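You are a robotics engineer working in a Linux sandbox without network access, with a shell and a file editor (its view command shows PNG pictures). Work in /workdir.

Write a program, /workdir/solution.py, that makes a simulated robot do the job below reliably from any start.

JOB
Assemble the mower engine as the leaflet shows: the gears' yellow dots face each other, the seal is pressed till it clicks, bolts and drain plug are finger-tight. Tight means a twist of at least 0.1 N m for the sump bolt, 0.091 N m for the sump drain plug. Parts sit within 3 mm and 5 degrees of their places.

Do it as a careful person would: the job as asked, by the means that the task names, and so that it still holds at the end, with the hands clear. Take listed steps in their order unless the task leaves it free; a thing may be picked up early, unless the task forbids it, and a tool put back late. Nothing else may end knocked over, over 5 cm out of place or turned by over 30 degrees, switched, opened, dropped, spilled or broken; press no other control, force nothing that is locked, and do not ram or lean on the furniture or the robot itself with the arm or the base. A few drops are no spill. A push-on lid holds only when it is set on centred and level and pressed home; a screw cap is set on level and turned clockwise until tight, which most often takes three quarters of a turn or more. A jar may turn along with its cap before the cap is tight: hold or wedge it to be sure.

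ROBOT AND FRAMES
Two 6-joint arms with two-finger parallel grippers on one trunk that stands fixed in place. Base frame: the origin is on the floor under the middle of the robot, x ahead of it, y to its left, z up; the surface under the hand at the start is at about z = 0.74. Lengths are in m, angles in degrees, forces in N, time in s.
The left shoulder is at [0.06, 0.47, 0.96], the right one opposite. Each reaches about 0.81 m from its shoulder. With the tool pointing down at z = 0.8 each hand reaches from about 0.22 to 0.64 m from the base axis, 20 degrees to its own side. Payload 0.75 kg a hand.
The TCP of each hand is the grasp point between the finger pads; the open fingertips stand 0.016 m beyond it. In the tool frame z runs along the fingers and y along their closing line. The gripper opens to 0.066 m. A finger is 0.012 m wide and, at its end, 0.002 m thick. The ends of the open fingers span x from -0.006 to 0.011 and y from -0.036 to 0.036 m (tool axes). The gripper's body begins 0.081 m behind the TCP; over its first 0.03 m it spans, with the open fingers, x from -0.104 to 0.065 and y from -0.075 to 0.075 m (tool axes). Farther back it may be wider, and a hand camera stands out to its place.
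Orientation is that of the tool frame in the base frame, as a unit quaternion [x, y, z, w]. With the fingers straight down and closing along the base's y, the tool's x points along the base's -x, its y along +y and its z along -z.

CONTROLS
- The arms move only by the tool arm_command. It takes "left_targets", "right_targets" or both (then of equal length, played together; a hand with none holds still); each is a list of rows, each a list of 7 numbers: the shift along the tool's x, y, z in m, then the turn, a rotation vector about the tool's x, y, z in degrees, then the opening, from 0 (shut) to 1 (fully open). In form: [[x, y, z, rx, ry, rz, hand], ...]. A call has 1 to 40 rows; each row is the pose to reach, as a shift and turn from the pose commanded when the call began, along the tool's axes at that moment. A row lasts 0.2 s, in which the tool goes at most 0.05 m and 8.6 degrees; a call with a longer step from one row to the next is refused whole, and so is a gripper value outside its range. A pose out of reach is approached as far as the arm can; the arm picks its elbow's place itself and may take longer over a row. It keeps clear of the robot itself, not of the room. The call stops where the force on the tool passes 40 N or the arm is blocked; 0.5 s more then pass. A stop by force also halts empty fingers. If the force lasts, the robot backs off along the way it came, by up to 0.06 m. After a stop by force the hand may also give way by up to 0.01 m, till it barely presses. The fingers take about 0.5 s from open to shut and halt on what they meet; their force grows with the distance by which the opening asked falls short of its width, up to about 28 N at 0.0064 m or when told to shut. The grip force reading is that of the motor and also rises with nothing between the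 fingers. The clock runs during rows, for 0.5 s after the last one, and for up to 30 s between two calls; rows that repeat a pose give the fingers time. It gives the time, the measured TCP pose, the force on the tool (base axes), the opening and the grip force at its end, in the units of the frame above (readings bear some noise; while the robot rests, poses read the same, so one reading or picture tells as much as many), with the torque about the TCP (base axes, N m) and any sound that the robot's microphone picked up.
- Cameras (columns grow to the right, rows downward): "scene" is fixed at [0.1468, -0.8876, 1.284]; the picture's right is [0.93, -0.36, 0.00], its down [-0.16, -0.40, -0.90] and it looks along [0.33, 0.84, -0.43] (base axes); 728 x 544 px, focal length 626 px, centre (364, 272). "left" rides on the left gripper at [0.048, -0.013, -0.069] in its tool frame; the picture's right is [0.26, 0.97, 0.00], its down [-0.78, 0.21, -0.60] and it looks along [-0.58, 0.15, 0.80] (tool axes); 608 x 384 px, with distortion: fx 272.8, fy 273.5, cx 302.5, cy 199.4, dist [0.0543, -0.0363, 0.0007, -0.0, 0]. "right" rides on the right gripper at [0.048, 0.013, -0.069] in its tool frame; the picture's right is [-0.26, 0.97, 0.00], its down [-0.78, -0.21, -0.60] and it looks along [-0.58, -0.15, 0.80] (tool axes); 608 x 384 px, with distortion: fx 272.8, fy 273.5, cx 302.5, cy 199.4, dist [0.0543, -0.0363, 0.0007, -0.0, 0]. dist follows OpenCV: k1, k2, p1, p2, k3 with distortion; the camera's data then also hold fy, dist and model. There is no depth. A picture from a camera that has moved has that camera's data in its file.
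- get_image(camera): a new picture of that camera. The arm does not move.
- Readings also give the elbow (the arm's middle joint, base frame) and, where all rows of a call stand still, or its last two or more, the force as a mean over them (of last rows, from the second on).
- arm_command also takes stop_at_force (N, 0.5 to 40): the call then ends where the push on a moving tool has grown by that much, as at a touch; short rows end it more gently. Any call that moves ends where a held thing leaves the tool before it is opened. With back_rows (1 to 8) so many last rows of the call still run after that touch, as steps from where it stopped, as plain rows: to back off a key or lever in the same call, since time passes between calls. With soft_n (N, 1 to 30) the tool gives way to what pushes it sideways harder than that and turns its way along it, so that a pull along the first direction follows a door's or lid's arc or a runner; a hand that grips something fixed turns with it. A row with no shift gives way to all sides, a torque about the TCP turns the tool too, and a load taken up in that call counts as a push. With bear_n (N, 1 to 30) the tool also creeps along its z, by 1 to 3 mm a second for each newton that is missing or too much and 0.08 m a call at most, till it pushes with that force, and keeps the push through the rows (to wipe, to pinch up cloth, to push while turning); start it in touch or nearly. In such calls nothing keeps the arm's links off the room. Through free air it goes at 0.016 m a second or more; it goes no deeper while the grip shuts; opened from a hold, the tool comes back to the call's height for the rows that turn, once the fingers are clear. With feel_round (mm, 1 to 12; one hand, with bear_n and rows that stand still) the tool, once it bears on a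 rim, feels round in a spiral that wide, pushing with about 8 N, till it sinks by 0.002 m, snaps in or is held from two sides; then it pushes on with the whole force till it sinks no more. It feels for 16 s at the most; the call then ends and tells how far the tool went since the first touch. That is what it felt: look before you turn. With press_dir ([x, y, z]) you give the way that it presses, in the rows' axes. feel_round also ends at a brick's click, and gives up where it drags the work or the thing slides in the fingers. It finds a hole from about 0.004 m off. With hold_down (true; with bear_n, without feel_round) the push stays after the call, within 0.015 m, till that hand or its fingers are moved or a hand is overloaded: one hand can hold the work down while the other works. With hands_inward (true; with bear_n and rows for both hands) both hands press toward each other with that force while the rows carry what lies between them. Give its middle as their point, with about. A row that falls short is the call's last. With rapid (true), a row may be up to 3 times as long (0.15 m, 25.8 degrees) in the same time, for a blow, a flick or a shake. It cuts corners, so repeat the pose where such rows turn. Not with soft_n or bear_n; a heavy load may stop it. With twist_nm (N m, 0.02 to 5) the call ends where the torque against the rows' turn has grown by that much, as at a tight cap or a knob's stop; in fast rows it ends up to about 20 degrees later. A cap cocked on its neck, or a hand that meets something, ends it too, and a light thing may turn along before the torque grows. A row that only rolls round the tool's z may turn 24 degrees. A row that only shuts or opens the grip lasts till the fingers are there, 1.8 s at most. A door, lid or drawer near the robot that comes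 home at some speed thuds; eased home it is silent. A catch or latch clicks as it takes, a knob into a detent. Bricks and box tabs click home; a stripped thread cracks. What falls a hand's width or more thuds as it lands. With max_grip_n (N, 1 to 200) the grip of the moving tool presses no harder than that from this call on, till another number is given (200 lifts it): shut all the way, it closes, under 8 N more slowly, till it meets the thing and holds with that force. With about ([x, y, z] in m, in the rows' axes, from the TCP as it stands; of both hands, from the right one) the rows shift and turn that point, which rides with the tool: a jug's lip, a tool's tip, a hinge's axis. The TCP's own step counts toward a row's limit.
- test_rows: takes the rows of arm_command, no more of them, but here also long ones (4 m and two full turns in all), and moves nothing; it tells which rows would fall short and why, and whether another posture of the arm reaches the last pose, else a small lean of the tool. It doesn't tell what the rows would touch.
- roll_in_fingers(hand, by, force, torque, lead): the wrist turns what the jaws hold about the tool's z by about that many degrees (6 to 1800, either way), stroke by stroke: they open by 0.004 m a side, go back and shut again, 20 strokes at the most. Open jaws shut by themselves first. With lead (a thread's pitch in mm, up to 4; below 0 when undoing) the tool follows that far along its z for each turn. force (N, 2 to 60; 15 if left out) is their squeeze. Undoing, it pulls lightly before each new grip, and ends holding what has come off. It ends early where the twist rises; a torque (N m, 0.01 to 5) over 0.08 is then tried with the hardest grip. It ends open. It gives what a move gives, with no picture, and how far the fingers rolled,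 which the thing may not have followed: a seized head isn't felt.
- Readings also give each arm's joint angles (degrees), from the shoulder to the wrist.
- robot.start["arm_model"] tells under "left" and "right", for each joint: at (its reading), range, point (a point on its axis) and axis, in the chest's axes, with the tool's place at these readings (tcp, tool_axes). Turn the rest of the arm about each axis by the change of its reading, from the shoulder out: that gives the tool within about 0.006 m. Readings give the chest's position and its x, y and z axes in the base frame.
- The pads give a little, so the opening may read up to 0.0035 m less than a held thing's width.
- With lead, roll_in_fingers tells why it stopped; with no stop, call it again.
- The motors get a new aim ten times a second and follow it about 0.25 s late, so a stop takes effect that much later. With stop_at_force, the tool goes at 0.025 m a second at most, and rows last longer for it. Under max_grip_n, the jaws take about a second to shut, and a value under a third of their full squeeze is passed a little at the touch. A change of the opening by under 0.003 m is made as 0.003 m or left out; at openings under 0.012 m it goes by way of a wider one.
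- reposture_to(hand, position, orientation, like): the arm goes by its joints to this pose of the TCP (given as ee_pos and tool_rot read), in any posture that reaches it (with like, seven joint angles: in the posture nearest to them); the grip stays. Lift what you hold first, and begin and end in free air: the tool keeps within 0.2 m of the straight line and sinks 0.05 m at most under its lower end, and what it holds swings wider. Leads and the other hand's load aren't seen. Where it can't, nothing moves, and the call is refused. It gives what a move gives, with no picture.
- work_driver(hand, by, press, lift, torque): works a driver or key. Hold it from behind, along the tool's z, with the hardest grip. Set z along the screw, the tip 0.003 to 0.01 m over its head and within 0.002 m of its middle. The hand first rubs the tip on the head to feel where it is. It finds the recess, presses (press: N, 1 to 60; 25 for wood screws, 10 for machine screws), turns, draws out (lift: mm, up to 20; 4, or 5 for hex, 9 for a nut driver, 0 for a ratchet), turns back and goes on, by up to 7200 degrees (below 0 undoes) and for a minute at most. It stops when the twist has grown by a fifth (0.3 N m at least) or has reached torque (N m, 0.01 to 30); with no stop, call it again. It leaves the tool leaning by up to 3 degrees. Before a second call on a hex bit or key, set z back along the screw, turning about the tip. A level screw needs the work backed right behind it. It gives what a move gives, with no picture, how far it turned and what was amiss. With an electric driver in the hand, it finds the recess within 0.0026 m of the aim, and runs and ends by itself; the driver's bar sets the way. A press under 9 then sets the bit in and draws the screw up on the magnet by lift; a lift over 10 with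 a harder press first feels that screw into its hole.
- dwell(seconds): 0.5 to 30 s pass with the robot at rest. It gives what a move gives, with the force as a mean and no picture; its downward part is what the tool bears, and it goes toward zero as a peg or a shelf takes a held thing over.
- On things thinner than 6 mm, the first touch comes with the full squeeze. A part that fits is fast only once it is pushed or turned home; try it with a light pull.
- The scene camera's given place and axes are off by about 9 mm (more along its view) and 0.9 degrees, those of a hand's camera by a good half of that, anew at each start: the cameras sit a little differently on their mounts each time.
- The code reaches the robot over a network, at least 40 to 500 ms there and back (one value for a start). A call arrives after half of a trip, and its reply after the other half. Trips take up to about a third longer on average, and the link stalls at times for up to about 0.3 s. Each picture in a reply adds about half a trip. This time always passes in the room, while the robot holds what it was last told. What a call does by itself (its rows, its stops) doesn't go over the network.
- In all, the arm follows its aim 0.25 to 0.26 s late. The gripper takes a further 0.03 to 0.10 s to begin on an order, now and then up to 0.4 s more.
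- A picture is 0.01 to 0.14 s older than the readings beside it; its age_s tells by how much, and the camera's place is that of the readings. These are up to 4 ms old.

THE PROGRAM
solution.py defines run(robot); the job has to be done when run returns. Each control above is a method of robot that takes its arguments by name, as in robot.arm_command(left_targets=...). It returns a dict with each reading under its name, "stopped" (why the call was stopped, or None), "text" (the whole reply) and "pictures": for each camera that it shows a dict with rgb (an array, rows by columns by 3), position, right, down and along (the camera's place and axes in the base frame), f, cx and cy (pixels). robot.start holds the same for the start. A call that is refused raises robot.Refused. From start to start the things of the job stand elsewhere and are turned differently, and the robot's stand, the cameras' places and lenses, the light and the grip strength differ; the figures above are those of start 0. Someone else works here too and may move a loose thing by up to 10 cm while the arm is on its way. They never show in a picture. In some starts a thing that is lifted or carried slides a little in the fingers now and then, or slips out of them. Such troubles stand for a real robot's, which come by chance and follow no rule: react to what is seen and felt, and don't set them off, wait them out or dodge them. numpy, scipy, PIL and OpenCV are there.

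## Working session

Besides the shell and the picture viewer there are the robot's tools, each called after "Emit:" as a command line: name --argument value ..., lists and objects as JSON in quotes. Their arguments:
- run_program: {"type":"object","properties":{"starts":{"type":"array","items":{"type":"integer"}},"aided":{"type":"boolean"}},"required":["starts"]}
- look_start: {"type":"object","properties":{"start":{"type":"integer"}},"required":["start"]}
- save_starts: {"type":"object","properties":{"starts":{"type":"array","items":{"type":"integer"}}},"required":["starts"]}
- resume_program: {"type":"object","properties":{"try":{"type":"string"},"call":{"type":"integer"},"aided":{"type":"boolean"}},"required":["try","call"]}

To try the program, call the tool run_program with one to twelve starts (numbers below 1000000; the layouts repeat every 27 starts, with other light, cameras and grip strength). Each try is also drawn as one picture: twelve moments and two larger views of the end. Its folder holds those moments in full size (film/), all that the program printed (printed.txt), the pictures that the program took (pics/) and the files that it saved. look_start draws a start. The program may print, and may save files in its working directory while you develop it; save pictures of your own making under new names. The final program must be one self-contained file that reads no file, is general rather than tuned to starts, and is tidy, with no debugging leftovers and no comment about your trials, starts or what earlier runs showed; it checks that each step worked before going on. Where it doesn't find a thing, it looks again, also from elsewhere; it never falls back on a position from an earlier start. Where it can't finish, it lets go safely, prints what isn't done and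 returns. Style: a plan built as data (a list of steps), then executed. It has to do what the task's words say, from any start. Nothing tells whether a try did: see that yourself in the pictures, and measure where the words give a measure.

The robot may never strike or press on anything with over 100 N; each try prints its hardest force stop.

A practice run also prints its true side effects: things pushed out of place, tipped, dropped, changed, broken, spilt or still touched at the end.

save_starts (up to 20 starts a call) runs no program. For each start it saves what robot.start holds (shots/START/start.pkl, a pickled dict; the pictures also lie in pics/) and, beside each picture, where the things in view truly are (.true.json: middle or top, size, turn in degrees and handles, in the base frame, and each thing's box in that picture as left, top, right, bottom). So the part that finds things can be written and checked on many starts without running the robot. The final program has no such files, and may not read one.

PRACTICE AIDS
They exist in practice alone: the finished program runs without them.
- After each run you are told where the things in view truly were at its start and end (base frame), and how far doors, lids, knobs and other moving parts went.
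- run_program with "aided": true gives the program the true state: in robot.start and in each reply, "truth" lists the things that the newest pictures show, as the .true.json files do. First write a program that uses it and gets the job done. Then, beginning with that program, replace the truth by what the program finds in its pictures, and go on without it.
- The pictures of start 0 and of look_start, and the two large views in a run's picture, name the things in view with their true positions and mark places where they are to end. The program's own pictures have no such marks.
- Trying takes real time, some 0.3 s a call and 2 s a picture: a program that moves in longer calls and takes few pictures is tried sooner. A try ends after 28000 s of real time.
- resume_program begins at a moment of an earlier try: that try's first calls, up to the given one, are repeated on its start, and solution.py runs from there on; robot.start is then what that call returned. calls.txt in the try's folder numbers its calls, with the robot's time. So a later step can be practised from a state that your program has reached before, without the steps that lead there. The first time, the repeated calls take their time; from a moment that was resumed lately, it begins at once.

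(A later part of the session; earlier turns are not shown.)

```bash
cd /workdir/dev/src; cat h_room.py i_plan.py d_survey.py
```

```text
# ---------------------------------------------------------------------------- room for the hand

def section(x0, x1, y0, y1, z, step, filled=False):
    """Points round a rectangle across the tool, or all over it; in millimetres."""
    xs, ys = (np.linspace(a, b, int((b - a) / step) + 2) for a, b in ((x0, x1), (y0, y1)))
    return [(x, y, z) for x in xs for y in ys if filled or x in (x0, x1) or y in (y0, y1)]


FINGER_SKIN = np.vstack([section(*(np.interp(-z, (-15.5, 45, 81), side) for side in
                                   ((-1.5, -23, -27), (9.5, 21, 21), (0, 5.5, 8), (2.3, 28, 28))), z, 3 + (15.5 - z) / 8)
                         for z in (15.5, 12.5, 9, 5, 0, -6, -13, -21, -30, -40, -51, -63, -75)]) * MM
BODY_SKIN = np.vstack([section(*sides, 14, filled=True) for sides in (
    (-20, 20, -78, 78, -79), (-38, 32, -78, 78, -92), (40, 58, -28, 28, -77), (67, 67, -28, 28, -88),
    (-106, -60, -28, 28, -97), (-122, -122, -28, 28, -126))] + [section(-48, 48, -48, 48, z, 24) for z in (-140, -170, -200, -230)]) * MM


def hand_points(width):
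    """Points on the hand at this opening, in the tool's frame."""
    finger = FINGER_SKIN + [0, width / 2, 0]
    return np.vstack([finger, finger * [1, -1, 1], BODY_SKIN])


class Relief:
    """The heights of the things on the bench, grown sideways by several margins."""

    CORNER, SIZE, MARGINS = np.array([0.1, -0.8]), (900, 1600), np.array([0, 1, 2, 3, 5, 8, 12])

    def __init__(self, things):
        heights = np.zeros(self.SIZE, np.float32)
        for thing in things:
            points = carry(thing.T, thing.shape.cloud)
            np.maximum.at(heights, self.cells(points), points[:, 2].astype(np.float32))
        heights = cv2.morphologyEx(heights, cv2.MORPH_CLOSE, np.ones((3, 3)))
        self.maps = np.dstack([cv2.dilate(heights, cv2.getStructuringElement(cv2.MORPH_ELLIPSE, (2 * m + 1,) * 2))
                               for m in self.MARGINS])

    def cells(self, points):
        return tuple(np.clip((points[..., k] - self.CORNER[k]) / MM + 0.5, 0, self.SIZE[k] - 1).astype(int) for k in (0, 1))

    def room(self, poses, points, upright, floor):
        """For each pose of these points, how near they come to a thing; room above one counts upright times."""
        placed = (points @ np.swapaxes(poses[..., :3, :3], -1, -2) + poses[..., None, :3, 3]).astype(np.float32)
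        over = np.maximum(placed[..., 2:] - self.maps[self.cells(placed)], 0)
        room = np.hypot(self.MARGINS.astype(np.float32) * MM, upright * over).min((-1, -2))
        return np.where(placed[..., 2].min(-1) > BENCH + floor, np.minimum(room, 12 * MM), 0)

    def free_spots(self, bench, radius):
        """Places in the middle of the bench that are open for this radius, the most open first."""
        free = np.zeros(self.SIZE, np.uint8)
        cv2.fillConvexPoly(free, cv2.convexHull(np.int32(self.cells(bench)[::-1]).T.copy()), 1)
        places = np.array(list(itertools.product(np.arange(0.26, 0.62, 0.01), np.arange(-0.42, 0.42, 0.01))))
        room = cv2.distanceTransform(free * (self.maps[..., 0] == 0), cv2.DIST_L2, 5)[self.cells(places)] * MM
        spots = []
        for i in np.argsort(-room)[:(room > radius).sum()]:
            if all(norm(places[i] - spot) > 35 * MM for spot in spots):
                spots.append(places[i])
        return spots


# ---------------------------------------------------------------------------- grips

# How a kind is held: the width between the fingers, how far down its axis the fingertips go and its greatest
# width across the fingers' way (mm), and the tool's pitches to that axis. A kind's first hold seats it. The others,
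# at a cost, only move it on the bench: the tool may be rolled, and the thing lie askew till the fingers shut.
Hold = namedtuple('Hold', 'width floor across pitches cost roll askew', defaults=(range(0, 41, 10), 0, 0, 0))
ANY_PITCH = range(0, 141, 10)
HOLDS = {
    'timing gear': [Hold(38, 4, 42)], 'camshaft': [Hold(14, 54, 14, range(0, 71, 10))], 'governor gear': [Hold(43, 1.5, 47)],
    'sleeve': [Hold(12, 9.5, 12, ANY_PITCH)], 'washer': [Hold(35, -0.5, 36)], 'bearing': [Hold(42, 3, 44)],
    'dowel': [Hold(10, 12, 10, ANY_PITCH)], 'gasket': [Hold(17.5, -1.5, 19)], 'cover': [Hold(46, 27, 46)],
    'plug': [Hold(16, 11.2, 18.5, ANY_PITCH)], 'seal': [Hold(35.8, 2.5, 36)], 'pulley': [Hold(52, 4, 54)],
    'bolt': [Hold(13, 39.7, 15, ANY_PITCH), Hold(49, 19.5, 50, (82, 90, 98), 3, 90),
             *(Hold(8, floor, 8 + abs(askew) / 3.5, range(30, 141, 6), (30 - floor) / 8 + (askew / 25) ** 2, 0, askew)
               for floor in (22, 15, 8, 1) for askew in (0, 18, -18, 35, -35, 50, -50))],
}
BURDENS = {'camshaft': 0.45, 'cover': 0.45}
# A firm grip buckles the gasket and squashes the seal: the fingers shut on them only to this width.
GENTLE = {'gasket': 17 * MM, 'seal': 34 * MM}
KEYED, THREADED = ('timing gear', 'camshaft', 'gasket', 'cover'), ('bolt', 'plug')


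def awkwardness(arm, tools, rise, relief=None, width=OPEN, burden=0.0):
    """The cost of each of these tool poses, to be come down to from this much higher with the fingers so wide."""
    cost = np.full(len(tools), np.inf)
    slant, skew = np.arccos(np.clip(-tools[:, 2, 2], -1, 1)), np.abs(tools[:, 2, 1])
    some = np.flatnonzero((slant < 56 * DEG) & (skew < 0.7))
    low, high = arm.rough_joints(tools[some]), arm.rough_joints(pose(UP * rise) @ tools[some])
    leeway = np.minimum(arm.chain.leeway(low), arm.chain.leeway(high))
    strain = np.maximum(arm.chain.strain(low, tools[some], burden) - arm.STRENGTH + 0.1, 0)
    cost[some] = np.where((leeway > 1.5 * DEG) & (np.abs(low - high).max(-1) < 60 * DEG),
                          (np.maximum(15 * DEG - leeway, 0) / (7 * DEG)) ** 2 + 3 * strain, np.inf)
    if relief:
        some = np.isfinite(cost)
        room = relief.room(tools[some], hand_points(width), 3.0, -1.6 * MM - 5 * MM * skew[some])
        cost[some] += np.where(room > 0.5 * MM, 12 * np.exp(-room / (1.5 * MM)) + (12 * MM - room) / (30 * MM), np.inf)
    return cost + (slant / (25 * DEG)) ** 2 + (skew / 0.2) ** 2


def grip_sites(kind):
    """Where and facing which way the fingers may take a kind."""
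    if kind != 'gasket':
        return np.array([pose(rotation=rot_z(heading * DEG)) for heading in range(0, 360, 6 if kind in THREADED else 10)])
    band, eyes = Shape(1).line(belt(WALL, 0), 0, 1, 0).edges, np.array(DOWELS_AT + BOLTS_AT)
    band = band[norm(band[:, None, :2] - eyes).argmin(0)]
    return np.array([pose((np.r_[eye, 0] + 0.7 * outward) * MM, rot_z(bearing(along * way)))
                     for eye, along, outward in zip(eyes, band[:, 3:6], band[:, 6:]) for way in (1, -1)])


@functools.cache
def grips(kind, hold):
    """The tool's poses in the frame of a thing that it holds so, by pitch and site."""
    sites, table = grip_sites(kind), []
    for pitch in np.union1d(hold.pitches, np.negative(hold.pitches)) * DEG:
        axes = tool_axes(0, pitch)
        pad = np.array([4, 0, 15 - (3 - 5 * abs(np.cos(pitch)) if hold.cost else 4 * abs(np.sin(pitch)))])
        lowest = ((np.array([(-1, 0, 15), (9, 0, 15), (-4, 0, 7), (10.5, 0, 7)]) - pad) @ axes[2]).min()
        table.append(sites @ pose(UP * (hold.floor - lowest) * MM, axes @ rot_z((hold.roll + hold.askew) * DEG)) @ pose(-pad * MM))
    return np.array(table)


def squared(grip, hold):
    """What becomes of a grip once the fingers have shut."""
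    return turned(grip, rot(grip[:3, 2] * -hold.askew * DEG), carry(grip, [4 * MM, 0, 0]))


def drawbacks(kind, hold, grips):
    """The cost of grips that take a hexagon by its corners, or hide a bolt's shank behind its head."""
    if kind not in THREADED or hold.cost:
        return 0.0
    off_flats = wrap(np.arctan2(grips[..., 1, 0], grips[..., 0, 0]), 60 * DEG) / (30 * DEG)
    end_on = np.abs(grips[..., 2, :3] @ unit(np.array([44, 0, -82]))) > np.cos(27 * DEG)
    return 2.0 * off_flats ** 2 if kind == 'plug' else 0.5 * off_flats ** 2 + 5.0 * end_on


def grip_costs(arm, kind, hold, T, rise, relief=None, spare=3 * MM):
    table = grips(kind, hold)
    costs = awkwardness(arm, T @ table.reshape(-1, 4, 4), rise, relief, hold.across * MM + 2 * spare, BURDENS.get(kind, 0))
    return costs.reshape(table.shape[:2]) + hold.cost + drawbacks(kind, hold, table)


# ---------------------------------------------------------------------------- the plan

# Where a part goes in the engine's frame: its place, and the heights of its foot where it first meets
# the engine, where it is let go and where it ends (all in mm); its turn; and what is done to it then.
Step = namedtuple('Step', 'kind at mouths release seat force turn finish', defaults=(0, 0.0, None))
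CRANK = (146, 120)
PLAN = [
    Step('timing gear', (0, 0), CRANK, 61.6, 61.6, 18, bearing(CAM_AT)),
    Step('camshaft', CAM_AT, [39], 27, 27, 12, bearing(CAM_AT) + np.pi),
    Step('governor gear', GOVERNOR_AT, [86.5], 62.8, 62.8),
    Step('sleeve', GOVERNOR_AT, [86.5], 73.5, 73.5),
    Step('washer', (0, 0), CRANK, 80, 75.6),
    Step('bearing', (0, 0), CRANK, 77.6, 77.6, 30),
    *(Step('dowel', at, [RIM], 61.7, 61.7, 30) for at in DOWELS_AT),
    Step('gasket', (0, 0), [81.7], 75.7, RIM),
    Step('cover', (0, 0), [146, 111.5, 88], 73.5, 73.5, 18),
    *(Step('bolt', at, [98.2], 70, 60.7, finish='screw') for at in BOLTS_AT),
    Step('plug', PLUG_AT, [103.8], 104.3, 95.2, finish='screw'),
    Step('seal', (0, 0), [146], 122, 108, finish='press'),
    Step('pulley', (0, 0), [146], 119.9, 119.9, 30),
]
HOVER, THREAD, FIRST_TURN = 30 * MM, 1.25 * MM, 40 * DEG
DETOUR, ATTEMPTS = 3.0, 5

Pick = namedtuple('Pick', 'cost arm hold grip')


def cheapest(options):
    return min(options, key=lambda option: option[0])


class Routes:
    """The ways in which the arms can bring a part to its place."""

    def __init__(self, shop, step, thing):
        self.arms, self.thing, self.kind, self.hold = shop.arms, thing, step.kind, HOLDS[step.kind][0]
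        self.relief, self.burden = shop.relief(thing), BURDENS.get(step.kind, 0)
        self.spots = self.relief.free_spots(shop.bench, norm(thing.shape.cloud - thing.shape.cloud.mean(0)).max() + 6 * MM)
        self.goal, self.rise = shop.place_of(step, step.release), (step.mouths[0] - step.release + 12) * MM
        self.seats = [grip_costs(arm, self.kind, self.hold, self.goal, self.rise, self.relief, 1.5 * MM) for arm in self.arms]
        if self.kind not in KEYED:
            self.seats = [costs.min(1, keepdims=True) for costs in self.seats]
        self.least = np.min(self.seats) + (0 if 0 in LOOKS[self.kind].leans else 5)

    def picks(self, T, hold, relief, onward=(0, 0)):
        for arm, then in zip(self.arms, onward):
            costs = grip_costs(arm, self.kind, hold, T, HOVER, relief) + then
            best = np.unravel_index(costs.argmin(), costs.shape)
            yield Pick(costs[best], arm, hold, grips(self.kind, hold)[best])

    def direct(self, T, relief=None):
        return cheapest(self.picks(T, self.hold, relief, self.seats))

    def easiest(self):
        return cheapest(self.picks(self.thing.T, self.hold, self.relief))

    def spot_for(self, load):
        spot = self.stopover(load.arm, load.grip, load.hold)[1]
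        if spot is None:
            raise Trouble('there is no room to lay the %s down' % self.kind)
        return spot

    def best_pick(self, detour):
        """The pick that leads straight to the seat, unless a stop on the bench makes all easier."""
        best, easy = self.direct(self.thing.T, self.relief), []
        for hold in HOLDS[self.kind]:
            if cheapest([best, *easy]).cost > hold.cost:
                easy += self.picks(self.thing.T, hold, self.relief)
        for pick in sorted(easy, key=lambda pick: pick.cost)[:3]:
            if pick.cost + detour + self.least < best.cost:
                onward, _ = self.stopover(pick.arm, squared(pick.grip, pick.hold), pick.hold)
                best = cheapest([best, pick._replace(cost=pick.cost + detour + onward)])
        return best

    def seating(self, arm, grip, hold):
        """The cost of seating the part from this grip, and its pose for that."""
        goals = np.array([spun(self.goal, turn) for turn in np.arange(0, 1 if self.kind in KEYED else 360, 5) * DEG])
        costs = awkwardness(arm, goals @ grip, self.rise, self.relief, (hold.across + 3) * MM, self.burden)
        if self.kind == 'plug':
            costs = np.max([np.roll(costs, turn) for turn in range(round(FIRST_TURN / (5 * DEG)) + 1)], axis=0)
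        return cheapest(zip(costs + (drawbacks(self.kind, hold, grip) if hold == self.hold else np.inf), goals))

    def stopover(self, arm, grip, hold):
        """The cost of going on from this grip by way of a place on the bench, and the part's pose there."""
        turns, lying = [rot_z(turn) for turn in np.arange(0, 360, 15) * DEG], lean(self.thing.T) > 70 * DEG
        rests = turns * (0 in LOOKS[self.kind].leans) + [R @ self.thing.T[:3, :3] for R in turns if lying]
        rests = [set_on_bench(self.thing.at(pose(rotation=R))).T for R in rests]
        guesses = []
        for spot in self.spots:
            poses = pose([*spot, 0]) @ rests
            costs = awkwardness(arm, poses @ grip, HOVER, burden=self.burden)
            some = np.argsort(costs)[:min(np.isfinite(costs).sum(), 12 if lying or self.kind in KEYED else 1)]
            guesses += [(costs[i] + self.direct(poses[i]).cost, poses[i]) for i in some]
        best = np.inf, None
        for guess, T in sorted(guesses, key=lambda guess: guess[0]):
            if guess < best[0] - 0.7:
                down = awkwardness(arm, T[None] @ grip, HOVER, self.relief, (hold.across + 6) * MM, self.burden)[0]
                best = cheapest([best, (down + self.direct(T, self.relief).cost, T)])
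        return best


# ---------------------------------------------------------------------------- survey

# Where the right hand looks from (x, y, z, heading, pitch); the left one mirrors it.
SURVEY = [(0.31, -0.48, 0.97, -160, -35), (0.58, -0.60, 0.99, -170, -35), (0.56, -0.34, 1.00, -60, -15),
          (0.37, 0.00, 0.94, -80, -20), (0.32, -0.29, 0.93, -60, -35), (0.31, -0.17, 0.95, 10, -25),
          (0.57, -0.18, 0.99, 60, 20), (0.60, -0.55, 0.99, 90, -15), (0.60, -0.46, 0.99, 130, -15),
          (0.51, -0.61, 0.98, 110, -15), (0.32, -0.59, 0.93, 30, -35), (0.31, -0.49, 0.94, 90, -35),
          (0.58, -0.30, 0.97, 180, -35), (0.57, -0.11, 0.95, 180, -35), (0.59, -0.16, 0.99, 170, -35),
          (0.50, -0.01, 0.95, 180, -35), (0.43, -0.03, 0.97, 170, -35)]
PARK = (0.33, -0.52, 1.03, 0, 0)


def station(arm, x, y, z, heading, pitch):
    return arm.chain.backward(pose([x, y * arm.side, z], tool_axes(heading * arm.side * DEG, pitch * DEG)))
```

```bash
cd /workdir/dev/src; cat e_shapes.py f_fit.py
```

```text
# ---------------------------------------------------------------------------- shapes

def circle(radius, at=(0, 0), count=None, phase=0.0):
    a = phase + np.linspace(0, 2 * np.pi, count or int(max(16, 4 * radius)), endpoint=False)
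    return np.c_[np.cos(a), np.sin(a)] * np.reshape(radius, (-1, 1)) + at


def box(x0, x1, y0, y1):
    return np.array([(x0, y0), (x1, y0), (x1, y1), (x0, y1)], float)


def teeth(count, pitch_radius, phase=0.0):
    a = (np.arange(count)[:, None] + phase + [-0.33, -0.11, 0.11, 0.33]).ravel() * 2 * np.pi / count
    return np.c_[np.cos(a), np.sin(a)] * (pitch_radius + np.tile([-1.7, 1.5, 1.5, -1.7], count))[:, None]


def belt(wheels, grown):
    """The outline of a belt round circles (x, y, radius), grown outward."""
    points = np.vstack([circle(r + grown, (x, y), 120) for x, y, r in wheels]).astype(np.float32)
    return cv2.convexHull(points)[:, 0].astype(float)


class Shape:
    """A solid as maps of its top and bottom, and the edges that show on it. It is drawn in millimetres."""

    CELL = 0.5

    def __init__(self, reach):
        self.reach = reach
        steps = np.arange(-reach, reach + self.CELL / 2, self.CELL)
        self.grid = np.stack(np.meshgrid(steps, steps, indexing='ij'), -1).astype(np.float32)
        self.top = np.full(self.grid.shape[:2], -1e3, np.float32)
        self.bottom = -self.top
        self.edges, self.walls = np.zeros((0, 9)), np.zeros((0, 6))

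    def covered(self, outline):
        mask = np.zeros(self.top.shape, np.uint8)
        cv2.fillPoly(mask, [np.round((outline[:, ::-1] + self.reach) / self.CELL * 16).astype(np.int32)], 1, shift=4)
        return mask > 0

    def line(self, outline, z, outward=0.0, upward=1.0):
        """An edge along a closed, anticlockwise outline."""
        sides = np.roll(outline, -1, 0) - outline
        ends = np.cumsum(norm(sides))
        count = int(np.clip(ends[-1] / 1.3, 14, 40 + ends[-1] / 3))
        way = (np.arange(count) + 0.5) * ends[-1] / count
        i = np.searchsorted(ends, way)
        along = unit(sides[i])
        points = outline[i] + sides[i] - along * (ends[i] - way)[:, None]
        one = np.ones(count)
        self.edges = np.vstack([self.edges, np.c_[points, z * one, along, 0 * one,
                                                  along[:, 1] * outward, -along[:, 0] * outward, upward * one]])
        return self

    def lathe(self, profile, at=(0, 0), shown=True):
        """A turned piece. Its profile (radius, height) runs outward along the bottom, up and back in."""
        profile = np.array(profile, float)
        radius = norm(self.grid - at)
        sides = np.roll(profile, -1, 0) - profile
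        normals = unit(sides)[:, ::-1] * [1, -1]
        for (r, z), (dr, dz), normal, before in zip(profile, sides, normals, np.roll(normals, 1, 0)):
            if dr:
                part = (radius - r) / dr
                within = (part >= 0) & (part <= 1)
                self.top[within] = np.maximum(self.top, z + part * dz)[within]
                self.bottom[within] = np.minimum(self.bottom, z + part * dz)[within]
            if shown and r and normal @ before < 0.9:
                self.line(circle(r, at, 90), z, *unit(normal + before))
            if shown and dz > 2.5 and normal[0] > 0.8:
                heights = (np.arange(int(dz / 1.3)) + 0.5) / int(dz / 1.3)
                self.walls = np.vstack([self.walls] + [(*at, r + t * dr, z + t * dz, *normal) for t in heights])
        return self

    def prism(self, outline, z0, z1, hollow=None, shown='top'):
        within = self.covered(outline)
        if hollow is not None:
            within &= ~self.covered(hollow)
            self.line(hollow, z1, -0.7, 0.7)
        self.top[within], self.bottom[within] = np.maximum(self.top[within], z1), np.minimum(self.bottom[within], z0)
        if 'top' in shown:
            self.line(outline, z1, 0.7, 0.7)
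        if 'foot' in shown:
            self.line(outline, z0, 0.9, 0.4)
        if 'corners' in shown:
            for corner, z in itertools.product(outline, np.arange(z0 + 1, z1, 1.5)):
                self.edges = np.vstack([self.edges, (*corner, z, *UP, *unit(corner - outline.mean(0)), 0)])
        return self

    def bore(self, radius, at, mouth, floor=-1e3):
        self.top[norm(self.grid - at) < radius] = floor
        return self.line(circle(radius, at, 90), mouth, -0.7, 0.7)

    def done(self):
        """Drops the edges that other pieces have buried."""
        points, outward = self.edges[:, :3], self.edges[:, 6:]
        beside = points + 0.9 * np.sign(norm(outward[:, :2]))[:, None] * unit(outward * [1, 1, 0]) - 0.4 * UP
        flush = (outward[:, 2] > 0) & (outward[:, 2] < 0.75) & (np.abs(self.heights(beside)[1] - points[:, 2]) < 0.05)
        concave = self.heights(points - 0.9 * outward * [1, 1, 0])[1] > points[:, 2] + 0.4
        self.edges = self.edges[~(flush & ~concave) & ~self.holds(points + outward)]
        solid = self.top > self.bottom
        corners = np.vstack([np.c_[self.grid[solid], face[solid]] for face in (self.top, self.bottom)])
        self.low, self.high = corners.min(0) * MM, corners.max(0) * MM
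        solid[1::2] = solid[:, 1::2] = False
        layers = np.linspace(1, 0, 2 if self.reach > 50 else int((self.high - self.low)[2] / (1.5 * MM)) + 2)
        self.cloud = np.vstack([np.c_[self.grid[solid], (self.bottom + t * (self.top - self.bottom))[solid]] for t in layers]) * MM
        flat = (solid & (cv2.morphologyEx(self.top, cv2.MORPH_GRADIENT, np.ones((5, 5))) < 1.5)).nonzero()
        self.faces = np.c_[self.grid[flat], self.top[flat]][::1 + len(flat[0]) // 200] * MM
        del self.grid
        return self

    def heights(self, points):
        i, j = (np.clip((points[..., k] + self.reach) / self.CELL + 0.5, 0, len(self.top) - 1).astype(int) for k in (0, 1))
        return self.bottom[i, j], self.top[i, j]

    def holds(self, points):
        bottom, top = self.heights(points)
        return (points[..., 2] > bottom) & (points[..., 2] < top)

    def blocks(self, points, eye):
        """Which of these points the solid hides from the eye; all in metres, in its own frame."""
        way = unit(eye - points) + 1e-9
        near, far = (self.low - points) / way, (self.high - points) / way
        enter = np.maximum(np.minimum(near, far).max(1), 0)
        leave = np.minimum(np.maximum(near, far).min(1), norm(eye - points))
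        hidden = leave > enter
        if hidden.any():
            count = int(np.clip((leave - enter).max() / (1.2 * MM), 4, 60))
            steps = enter[hidden, None] + (leave - enter)[hidden, None] * (np.arange(count) + 0.5) / count
            hidden[hidden] = self.holds((points[hidden, None] + way[hidden, None] * steps[..., None]) / MM).any(1)
        return hidden

    def outline(self, eye):
        """The edges and contours that the eye sees: points and directions, in metres."""
        centre, radius, z, out, up = self.walls[:, :2], *self.walls[:, 2:].T
        to_eye = eye[:2] / MM - centre
        cosine = (out * radius - up * (eye[2] / MM - z)) / (out * norm(to_eye) + 1e-9)
        edges = [self.edges]
        for side in (-1, 1):
            a = bearing(to_eye.T) + side * np.arccos(np.clip(cosine, -1, 1))
            u = np.c_[np.cos(a), np.sin(a)]
            contour = np.c_[centre + u * radius[:, None], z, -u * up[:, None], out, u * out[:, None], up]
            edges.append(contour[np.abs(cosine) < 0.9])
        edges = np.vstack(edges)
        edges = edges[~self.blocks((edges[:, :3] + 0.6 * edges[:, 6:]) * MM, eye)]
        return edges[:, :3] * MM, edges[:, 3:6]


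def tube(inner, outer, z0, z1):
    return [(inner, z0), (outer, z0), (outer, z1), (inner, z1)]


def hexagon(across_flats):
    return circle(across_flats / np.sqrt(3), count=6)


# The engine's frame stands on the bench under the crank, with x toward the cylinder.
CAM_AT, GOVERNOR_AT, PLUG_AT = (24.25, -53.3), (-37.1, -47.3), (-46.25, -19.45)
DOWELS_AT = [(6.8, 59.1), (-4.2, -99.8)]
BOLTS_AT = [(-46.1, 37.45), (60.8, -92.35), (52.85, 27.5), (-56.8, -79.15)]
WALL = [(0, 0, 55), (*CAM_AT, 49), (*GOVERNOR_AT, 32.5)]
RIM = 71.7


def flange(z0, z1, hollow, shown='top'):
    shape = Shape(165 if z0 else 112).prism(belt(WALL, 3.35), z0, z1, belt(WALL, -3.35) if hollow else None, shown)
    for at in DOWELS_AT + BOLTS_AT:
        shape.prism(circle(9.5, at, 60), z0, z1, shown=shown)
    return shape


def crankcase():
    shape = flange(16, RIM, True).prism(box(-93, 99, -127, 81), 0, 16, shown='').prism(belt(WALL, 0), 16, 20, shown='')
    shape.prism(box(57, 156, -26, 26), 20, 66, shown='').prism(box(87, 154, -44, 44), 0, 71, shown='')
    shape.prism(belt([(-3, 0, 38), (22, 0, 18)], 0), 20, 58, shown='')
    shape.lathe([(0, 58), (15, 58), (15, 61.6), (11, 61.6), (11, 117.9), (9, 119.9), (9, 142.9), (6.9, 146), (0, 146)])
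    shape.lathe(tube(7.15, 12.2, 20, 39), CAM_AT)
    shape.lathe([(0, 20), (8, 20), (8, 62.8), (3, 62.8), (3, 84.5), (2, 86.5), (0, 86.5)], GOVERNOR_AT)
    for at in DOWELS_AT + BOLTS_AT:
        shape.bore(5.2 if at in DOWELS_AT else 4.25, at, RIM, 58)
    return shape.done()


def gasket():
    shape = flange(0, 1.8, True)
    for at in DOWELS_AT + BOLTS_AT:
        shape.bore(5.6 if at in DOWELS_AT else 4.8, at, 1.8)
    return shape.done()


def cover():
    shape = flange(0, 24.7, False, 'top foot').lathe(tube(0, 10, 24.7, 32.6), CAM_AT).lathe(tube(0, 11.3, 24.7, 30.3), PLUG_AT)
    shape.lathe([(0, 24.7), (23, 24.7), (23, 40.2), (18.3, 40.2), (17.7, 34.5), (0, 34.5)])
    for at in BOLTS_AT:
        shape.bore(4.47, at, 24.7)
    return shape.bore(11.4, (0, 0), 34.5).bore(6.15, PLUG_AT, 30.3).done()


def camshaft():
    shape = Shape(43).lathe([(0, 0), (4.7, 0), (7, 3), (7, 14), (0, 14)]).lathe(tube(0, 9, 14, 37), shown=False)
    shape.lathe(tube(0, 39, 37, 47), shown=False).line(teeth(52, 39, 0.5), 47).line(circle(3.3, (34, 0)), 47)
    shape.lathe([(0, 47), (10, 47), (10, 49.5), (7, 49.5), (7, 73), (4.7, 76), (0, 76)])
    for at in circle(24.5, count=4, phase=np.pi / 4):
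        shape.bore(4.6, at, 47, 46)
    return shape.done()


def governor():
    shape = Shape(26).lathe(tube(3.2, 22.5, 0, 8), shown=False).line(teeth(30, 22.5), 8).lathe(tube(3.2, 6.3, 8, 10.6))
    return shape.prism(box(9, 18.5, -5, 5), 8, 19).prism(box(-18.5, -9, -5, 5), 8, 19).done()


def leaflet():
    shape = Shape(215).prism(box(0, 193, -210, 210), 0, 2)
    for x in range(8, 150, 4):
        within = shape.covered(box(x - 6, x + 4, -210, 210))
        shape.top[within] = x * 1.73
    return shape.done()


def rack():
    shape = Shape(132).prism(box(-37.5, 37.5, -128, 128), 0, 16).prism(box(5.5, 37.5, -33, 128), 16, 32).bore(7.5, (0, -94.5), 16, 5)
    for y in (5, 47, 89):
        shape.bore(5.7, (-20.5, y), 16, 5)
    for y in (-16, 26, 68, 110):
        shape.bore(4.5, (20, y), 32, 5)
    return shape.done()


def stand(length, span, height, plate):
    shape = Shape(length / 2 + 5).prism(box(-plate / 2, plate / 2, -span / 2, span / 2), 0, 3, shown='')
    for y in (-span / 2, span / 2):
        shape.prism(box(-length / 2, length / 2, y - 3.5, y + 3.5), 0, height)
    return shape.done()


def shapes():
    return {
        'leaflet': leaflet(), 'rack': rack(), 'gasket stand': stand(170, 64, 13.3, 55), 'washer stand': stand(28.5, 26, 11, 28.5),
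        'crankcase': crankcase(), 'gasket': gasket(), 'cover': cover(), 'camshaft': camshaft(), 'governor gear': governor(),
        'timing gear': Shape(23).lathe(tube(11.2, 19.5, 0, 14), shown=False).line(teeth(26, 19.5), 14)
                                .bore(11.2, (0, 0), 14).line(circle(2.7, (16.6, 0)), 14).done(),
        'sleeve': Shape(8).lathe([(3.2, 0), (5.9, 0), (6.05, 17), (0, 17), (0, 14), (3.2, 14)]).done(),
        'washer': Shape(19).lathe(tube(11.4, 17.85, 0, 1.8), shown=False).line(circle(11.4), 1.8).line(circle(17.85), 1.8).done(),
        'bearing': Shape(23).lathe(tube(11.15, 22, 0, 12)).line(circle(14.2), 12).line(circle(19.05), 12).done(),
        'dowel': Shape(7).lathe([(0, 0), (3.9, 0), (5, 1.5), (5, 18.5), (3.9, 20), (0, 20)]).done(),
        'seal': Shape(19).lathe([(11.3, 0), (17, 0), (17.9, 1), (17.9, 7.5), (17.5, 8), (12.5, 8), (11.3, 5)]).line(circle(14.25), 8).line(circle(16.25), 8).done(),
        'pulley': Shape(29).lathe([(9.15, 0), (27, 0), (27, 2), (20, 11), (27, 18.5), (27, 20), (14, 20), (14, 22.9), (9.15, 22.9)]).done(),
        'plug': Shape(12).lathe([(0, 0), (4.5, 0), (6, 3), (6, 8.6), (10.3, 8.6), (10.3, 10.2), (0, 10.2)])
                         .prism(hexagon(16), 10.2, 19.8, shown='top corners foot').done(),
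        'bolt': Shape(11).lathe([(0, 0), (2.7, 0), (4, 4), (4, 37), (8.5, 37), (8.5, 38.7), (0, 38.7)])
                         .prism(hexagon(13), 38.7, 49, shown='top corners').done(),
    }


SHAPES = shapes()


# ---------------------------------------------------------------------------- fitting shapes to pictures

class Thing:
    def __init__(self, kind, T, score=0.0):
        self.kind, self.shape, self.T, self.score = kind, SHAPES[kind], T, score

    def at(self, T):
        return Thing(self.kind, T)

    def points(self, count=300):
        return carry(self.T, self.shape.cloud[::(len(self.shape.cloud) // count) | 1])

    def holds(self, points):
        return self.shape.holds(carry(inverse(self.T), points) / MM)

    def surrounds(self, point):
        """Whether a point lies in the middle of a small thing, be it in its bore."""
        half = np.maximum((self.shape.high - self.shape.low) * [0.35, 0.35, 0.5], [7 * MM, 7 * MM, 0])
        return self.radius < 70 * MM and (np.abs((point - self.middle) @ self.T[:3, :3]) < half).all()

    @property
    def middle(self):
        return carry(self.T, (self.shape.low + self.shape.high) / 2)

    @property
    def radius(self):
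        return norm(self.shape.high - self.shape.low) / 2

    def blocks(self, points, eye):
        back = inverse(self.T)
        return self.shape.blocks(carry(back, points), carry(back, eye))


def visible(points, view, others):
    seen = view.sees(view.project(points), 4) & ((points - view.eye) @ view.T[:3, 2] > 0.02)
    if seen.any():
        middle = points[seen].mean(0)
        way, spread = middle - view.eye, norm(points[seen] - middle).max()
        for other in others:
            nearest = view.eye + way * np.clip((other.middle - view.eye) @ way / (way @ way), 0, 1)
            if seen.any() and norm(nearest - other.middle) < other.radius + spread:
                seen[seen] = ~other.blocks(points[seen] + 1.2 * MM * unit(view.eye - points[seen]), view.eye)
    return seen


class Sighting:
    """The edges of a thing that one picture should show, and the picture's contrast around them."""

    BLEND = np.array([[0.33, 0.4, 0.27], [0.8, -0.8, 0], [0.3, 0.3, -0.6]], np.float32)

    def __init__(self, thing, view, others, reach):
        points, along = thing.shape.outline(carry(inverse(thing.T), view.eye))
        seen = visible(carry(thing.T, points), view, others)
        self.view, self.points, self.along, self.count = view, points[seen], along[seen], seen.sum()
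        self.pixel = (thing.middle - view.eye) @ view.T[:3, 2] / view.focal[0]
        if self.count:
            uv, pad = view.project(carry(thing.T, self.points)), min(reach / abs(self.pixel), 150) + 8
            self.corner = np.maximum(uv.min(0) - pad, 0).astype(int)
            right, bottom = (uv.max(0) + pad).astype(int)
            self.image = np.sqrt(view.rgb[self.corner[1]:bottom, self.corner[0]:right] + np.float32(6)) @ self.BLEND.T

    def lay(self, T):
        """The edges' pixels, their normals, and how the pixels follow a nudge of the thing."""
        points = carry(T, self.points)
        uv = self.view.project(points)
        slope = np.stack([self.view.project(points + 1e-5 * e) - uv for e in np.eye(3)], -1) * 1e5
        along = unit(np.einsum('nij,nj->ni', slope, self.along @ T[:3, :3].T))
        follow = np.concatenate([slope, np.cross((points - T[:3, 3])[:, None], slope)], 2)
        return uv - self.corner, along[:, ::-1] * [1, -1], follow

    def blur(self, sigma):
        smooth = cv2.GaussianBlur(self.image, (0, 0), sigma)
        du, dv = (cv2.Sobel(smooth, cv2.CV_32F, 1 - k, k, scale=np.hypot(sigma, 1) / 8) for k in (0, 1))
        self.tensor = np.stack([(du * du).sum(2), (du * dv).sum(2), (dv * dv).sum(2)], -1)

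    def answer(self, uv, normal):
        """From 0 to 1, how well the picture shows an edge with this normal at each pixel."""
        a, b, c = np.moveaxis(sample(self.tensor, uv), -1, 0)
        across = np.maximum(a * normal[..., 0] ** 2 + 2 * b * normal[..., 0] * normal[..., 1] + c * normal[..., 1] ** 2, 0)
        return across / (across + 4 * np.maximum(a + c - across, 0) + 0.04)

    def nearest_edges(self, uv, normal, reach):
        """How far along its normal each edge lies from one in the picture, and how clear that one is."""
        steps = np.arange(-reach - 1.5, reach + 1.6, 0.5)
        line = uv[:, None] + normal[:, None] * steps[:, None]
        profile = sum(sample(self.image, line + normal[:, None, ::-1] * [k, -k]) for k in (-0.8, 0, 0.8)) / 3
        strength, steps = norm(profile[:, 3:] - profile[:, :-3]), steps[:-3] + 0.75
        left, here, right = strength[:, :-2], strength[:, 1:-1], strength[:, 2:]
        clear = here ** 2 / (here ** 2 + 0.25) * (here >= left) * (here >= right)
        best = np.arange(len(uv)), (clear * np.sqrt(here) * np.exp(-(steps[1:-1] / reach) ** 2 * 1.5)).argmax(1)
        between = (right - left)[best] / np.maximum((2 * here - left - right)[best], 1e-6) / 4
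        return steps[1:-1][best[1]] + np.clip(between, -0.25, 0.25), clear[best]


def sightings(thing, views, others=(), reach=4 * MM, most=6):
    """The pictures that show a thing best."""
    def merit(view):
        return unit(view.eye - thing.middle)[2] - 4 * norm(view.eye - thing.middle)

    found, others = [], [o for o in others if o is not thing]
    for view in sorted(views, key=merit, reverse=True):
        if len(found) < most and visible(thing.points(24), view, ()).any():
            sighting = Sighting(thing, view, others, reach)
            found += [sighting] if sighting.count > 7 else []
    return found


def search(poses, sights, steps=np.zeros((1, 6)), grain=0.0):
    """Of these poses with each of these nudges, the one whose edges fall best on those in the pictures, and its score."""
    total, count = np.zeros((len(poses), len(steps))), 1e-9
    for s in sights:
        s.blur(max(0.6, 0.6 * grain / s.pixel))
        for scores, T in zip(total, poses):
            uv, normal, follow = (a[::1 + s.count // 150] for a in s.lay(T))
            scores += s.answer(uv + (follow @ steps.T).transpose(2, 0, 1), normal).mean(1) * min(s.count, 60)
        count += min(s.count, 60)
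    i, j = np.unravel_index(total.argmax(), total.shape)
    return nudged(poses[i], steps[j]), total[i, j] / count


def refine(T, sights, freedom, reaches=(3, 2, 1.5, 1.5)):
    """Draws a pose onto the pictures' edges. The rows of freedom are the nudges that are likely."""
    start, amount = T, np.zeros(len(freedom))
    for reach in reaches:
        rows, misses, weights = [np.zeros((0, len(freedom)))], [[]], [[]]
        for s in sights:
            uv, normal, follow = s.lay(T)
            miss, clear = s.nearest_edges(uv, normal, reach)
            rows.append(np.einsum('ni,nij->nj', normal, follow) @ freedom.T)
            misses.append(miss)
            weights.append(clear * min(1.0, (60 / s.count) ** 0.5))
        J, miss, clear = np.vstack(rows), np.concatenate(misses), np.concatenate(weights)
        step = np.zeros(len(freedom))
        for _ in range(4):
            w = 2 * clear / (1 + ((miss - J @ step) / (0.35 * reach)) ** 2) ** 1.5
            step = np.linalg.solve((J.T * w) @ J + np.eye(len(step)), (J.T * w) @ miss - amount)
        amount += step
        T = nudged(start, amount @ freedom)
    return T


def freedom(shift=(0, 0, 0), turn=(0, 0, 0), axes=np.eye(3), lever=(0, 0, 0)):
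    """Likely shifts (mm) and turns (degrees) along and about these axes, which meet a lever short of the origin."""
    rows = np.kron(np.eye(2), axes.T) * np.r_[np.multiply(shift, MM), np.multiply(turn, DEG)][:, None]
    rows[:, :3] += np.cross(rows[:, 3:], lever)
    return rows[rows.any(1)]


def lattice(reach, grain, rises=(0,)):
    """Level shifts within reach, at each of these rises."""
    steps = np.arange(-round(reach / grain), round(reach / grain) + 1) * grain
    return np.array([(x, y, z, 0, 0, 0) for x in steps for y in steps for z in rises if np.hypot(x, y) <= reach * 1.1])


class Fingertips:
    """The edges of the open fingers that stand out in their own camera's pictures."""

    def __init__(self, view):
        ends = np.array([corners[[[0, 1], [2, 5], [3, 7]]] for corners in finger_corners(view.width)]).reshape(-1, 2, 3)
        along = np.repeat(ends[:, 1] - ends[:, 0], 20, 0)
        self.edges = np.repeat(ends[:, 0], 20, 0) + along * np.tile(np.linspace(0.05, 0.8, 20), 6)[:, None], unit(along)
        self.T, self.middle, self.shape = view.tool, view.tool[:3, 3], self

    def outline(self, eye):
        return self.edges


def find_fingertips(arm, views):
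    """Places the fingers in front of their camera; they are what stays sharp in the mean of its pictures."""
    own = [v for v in views if v.arm is arm]
    mean = copy.copy(own[-1])
    mean.rgb, mean.hidden = sum(v.rgb.astype(np.float32) for v in own) / len(own), None
    sights = [Sighting(Fingertips(mean), mean, (), 6 * MM)]
    T, _ = search([mean.tool], sights, lattice(3.5 * MM, 0.5 * MM, np.arange(-3, 3.1, 0.5) * MM), 0.5 * MM)
    T = refine(T, sights, freedom((2, 2, 2), (0, 0, 0.1), T[:3, :3]))
    arm.tips = arm.tips @ inverse(mean.tool) @ T
    for v in own:
        arm.place(v)
```

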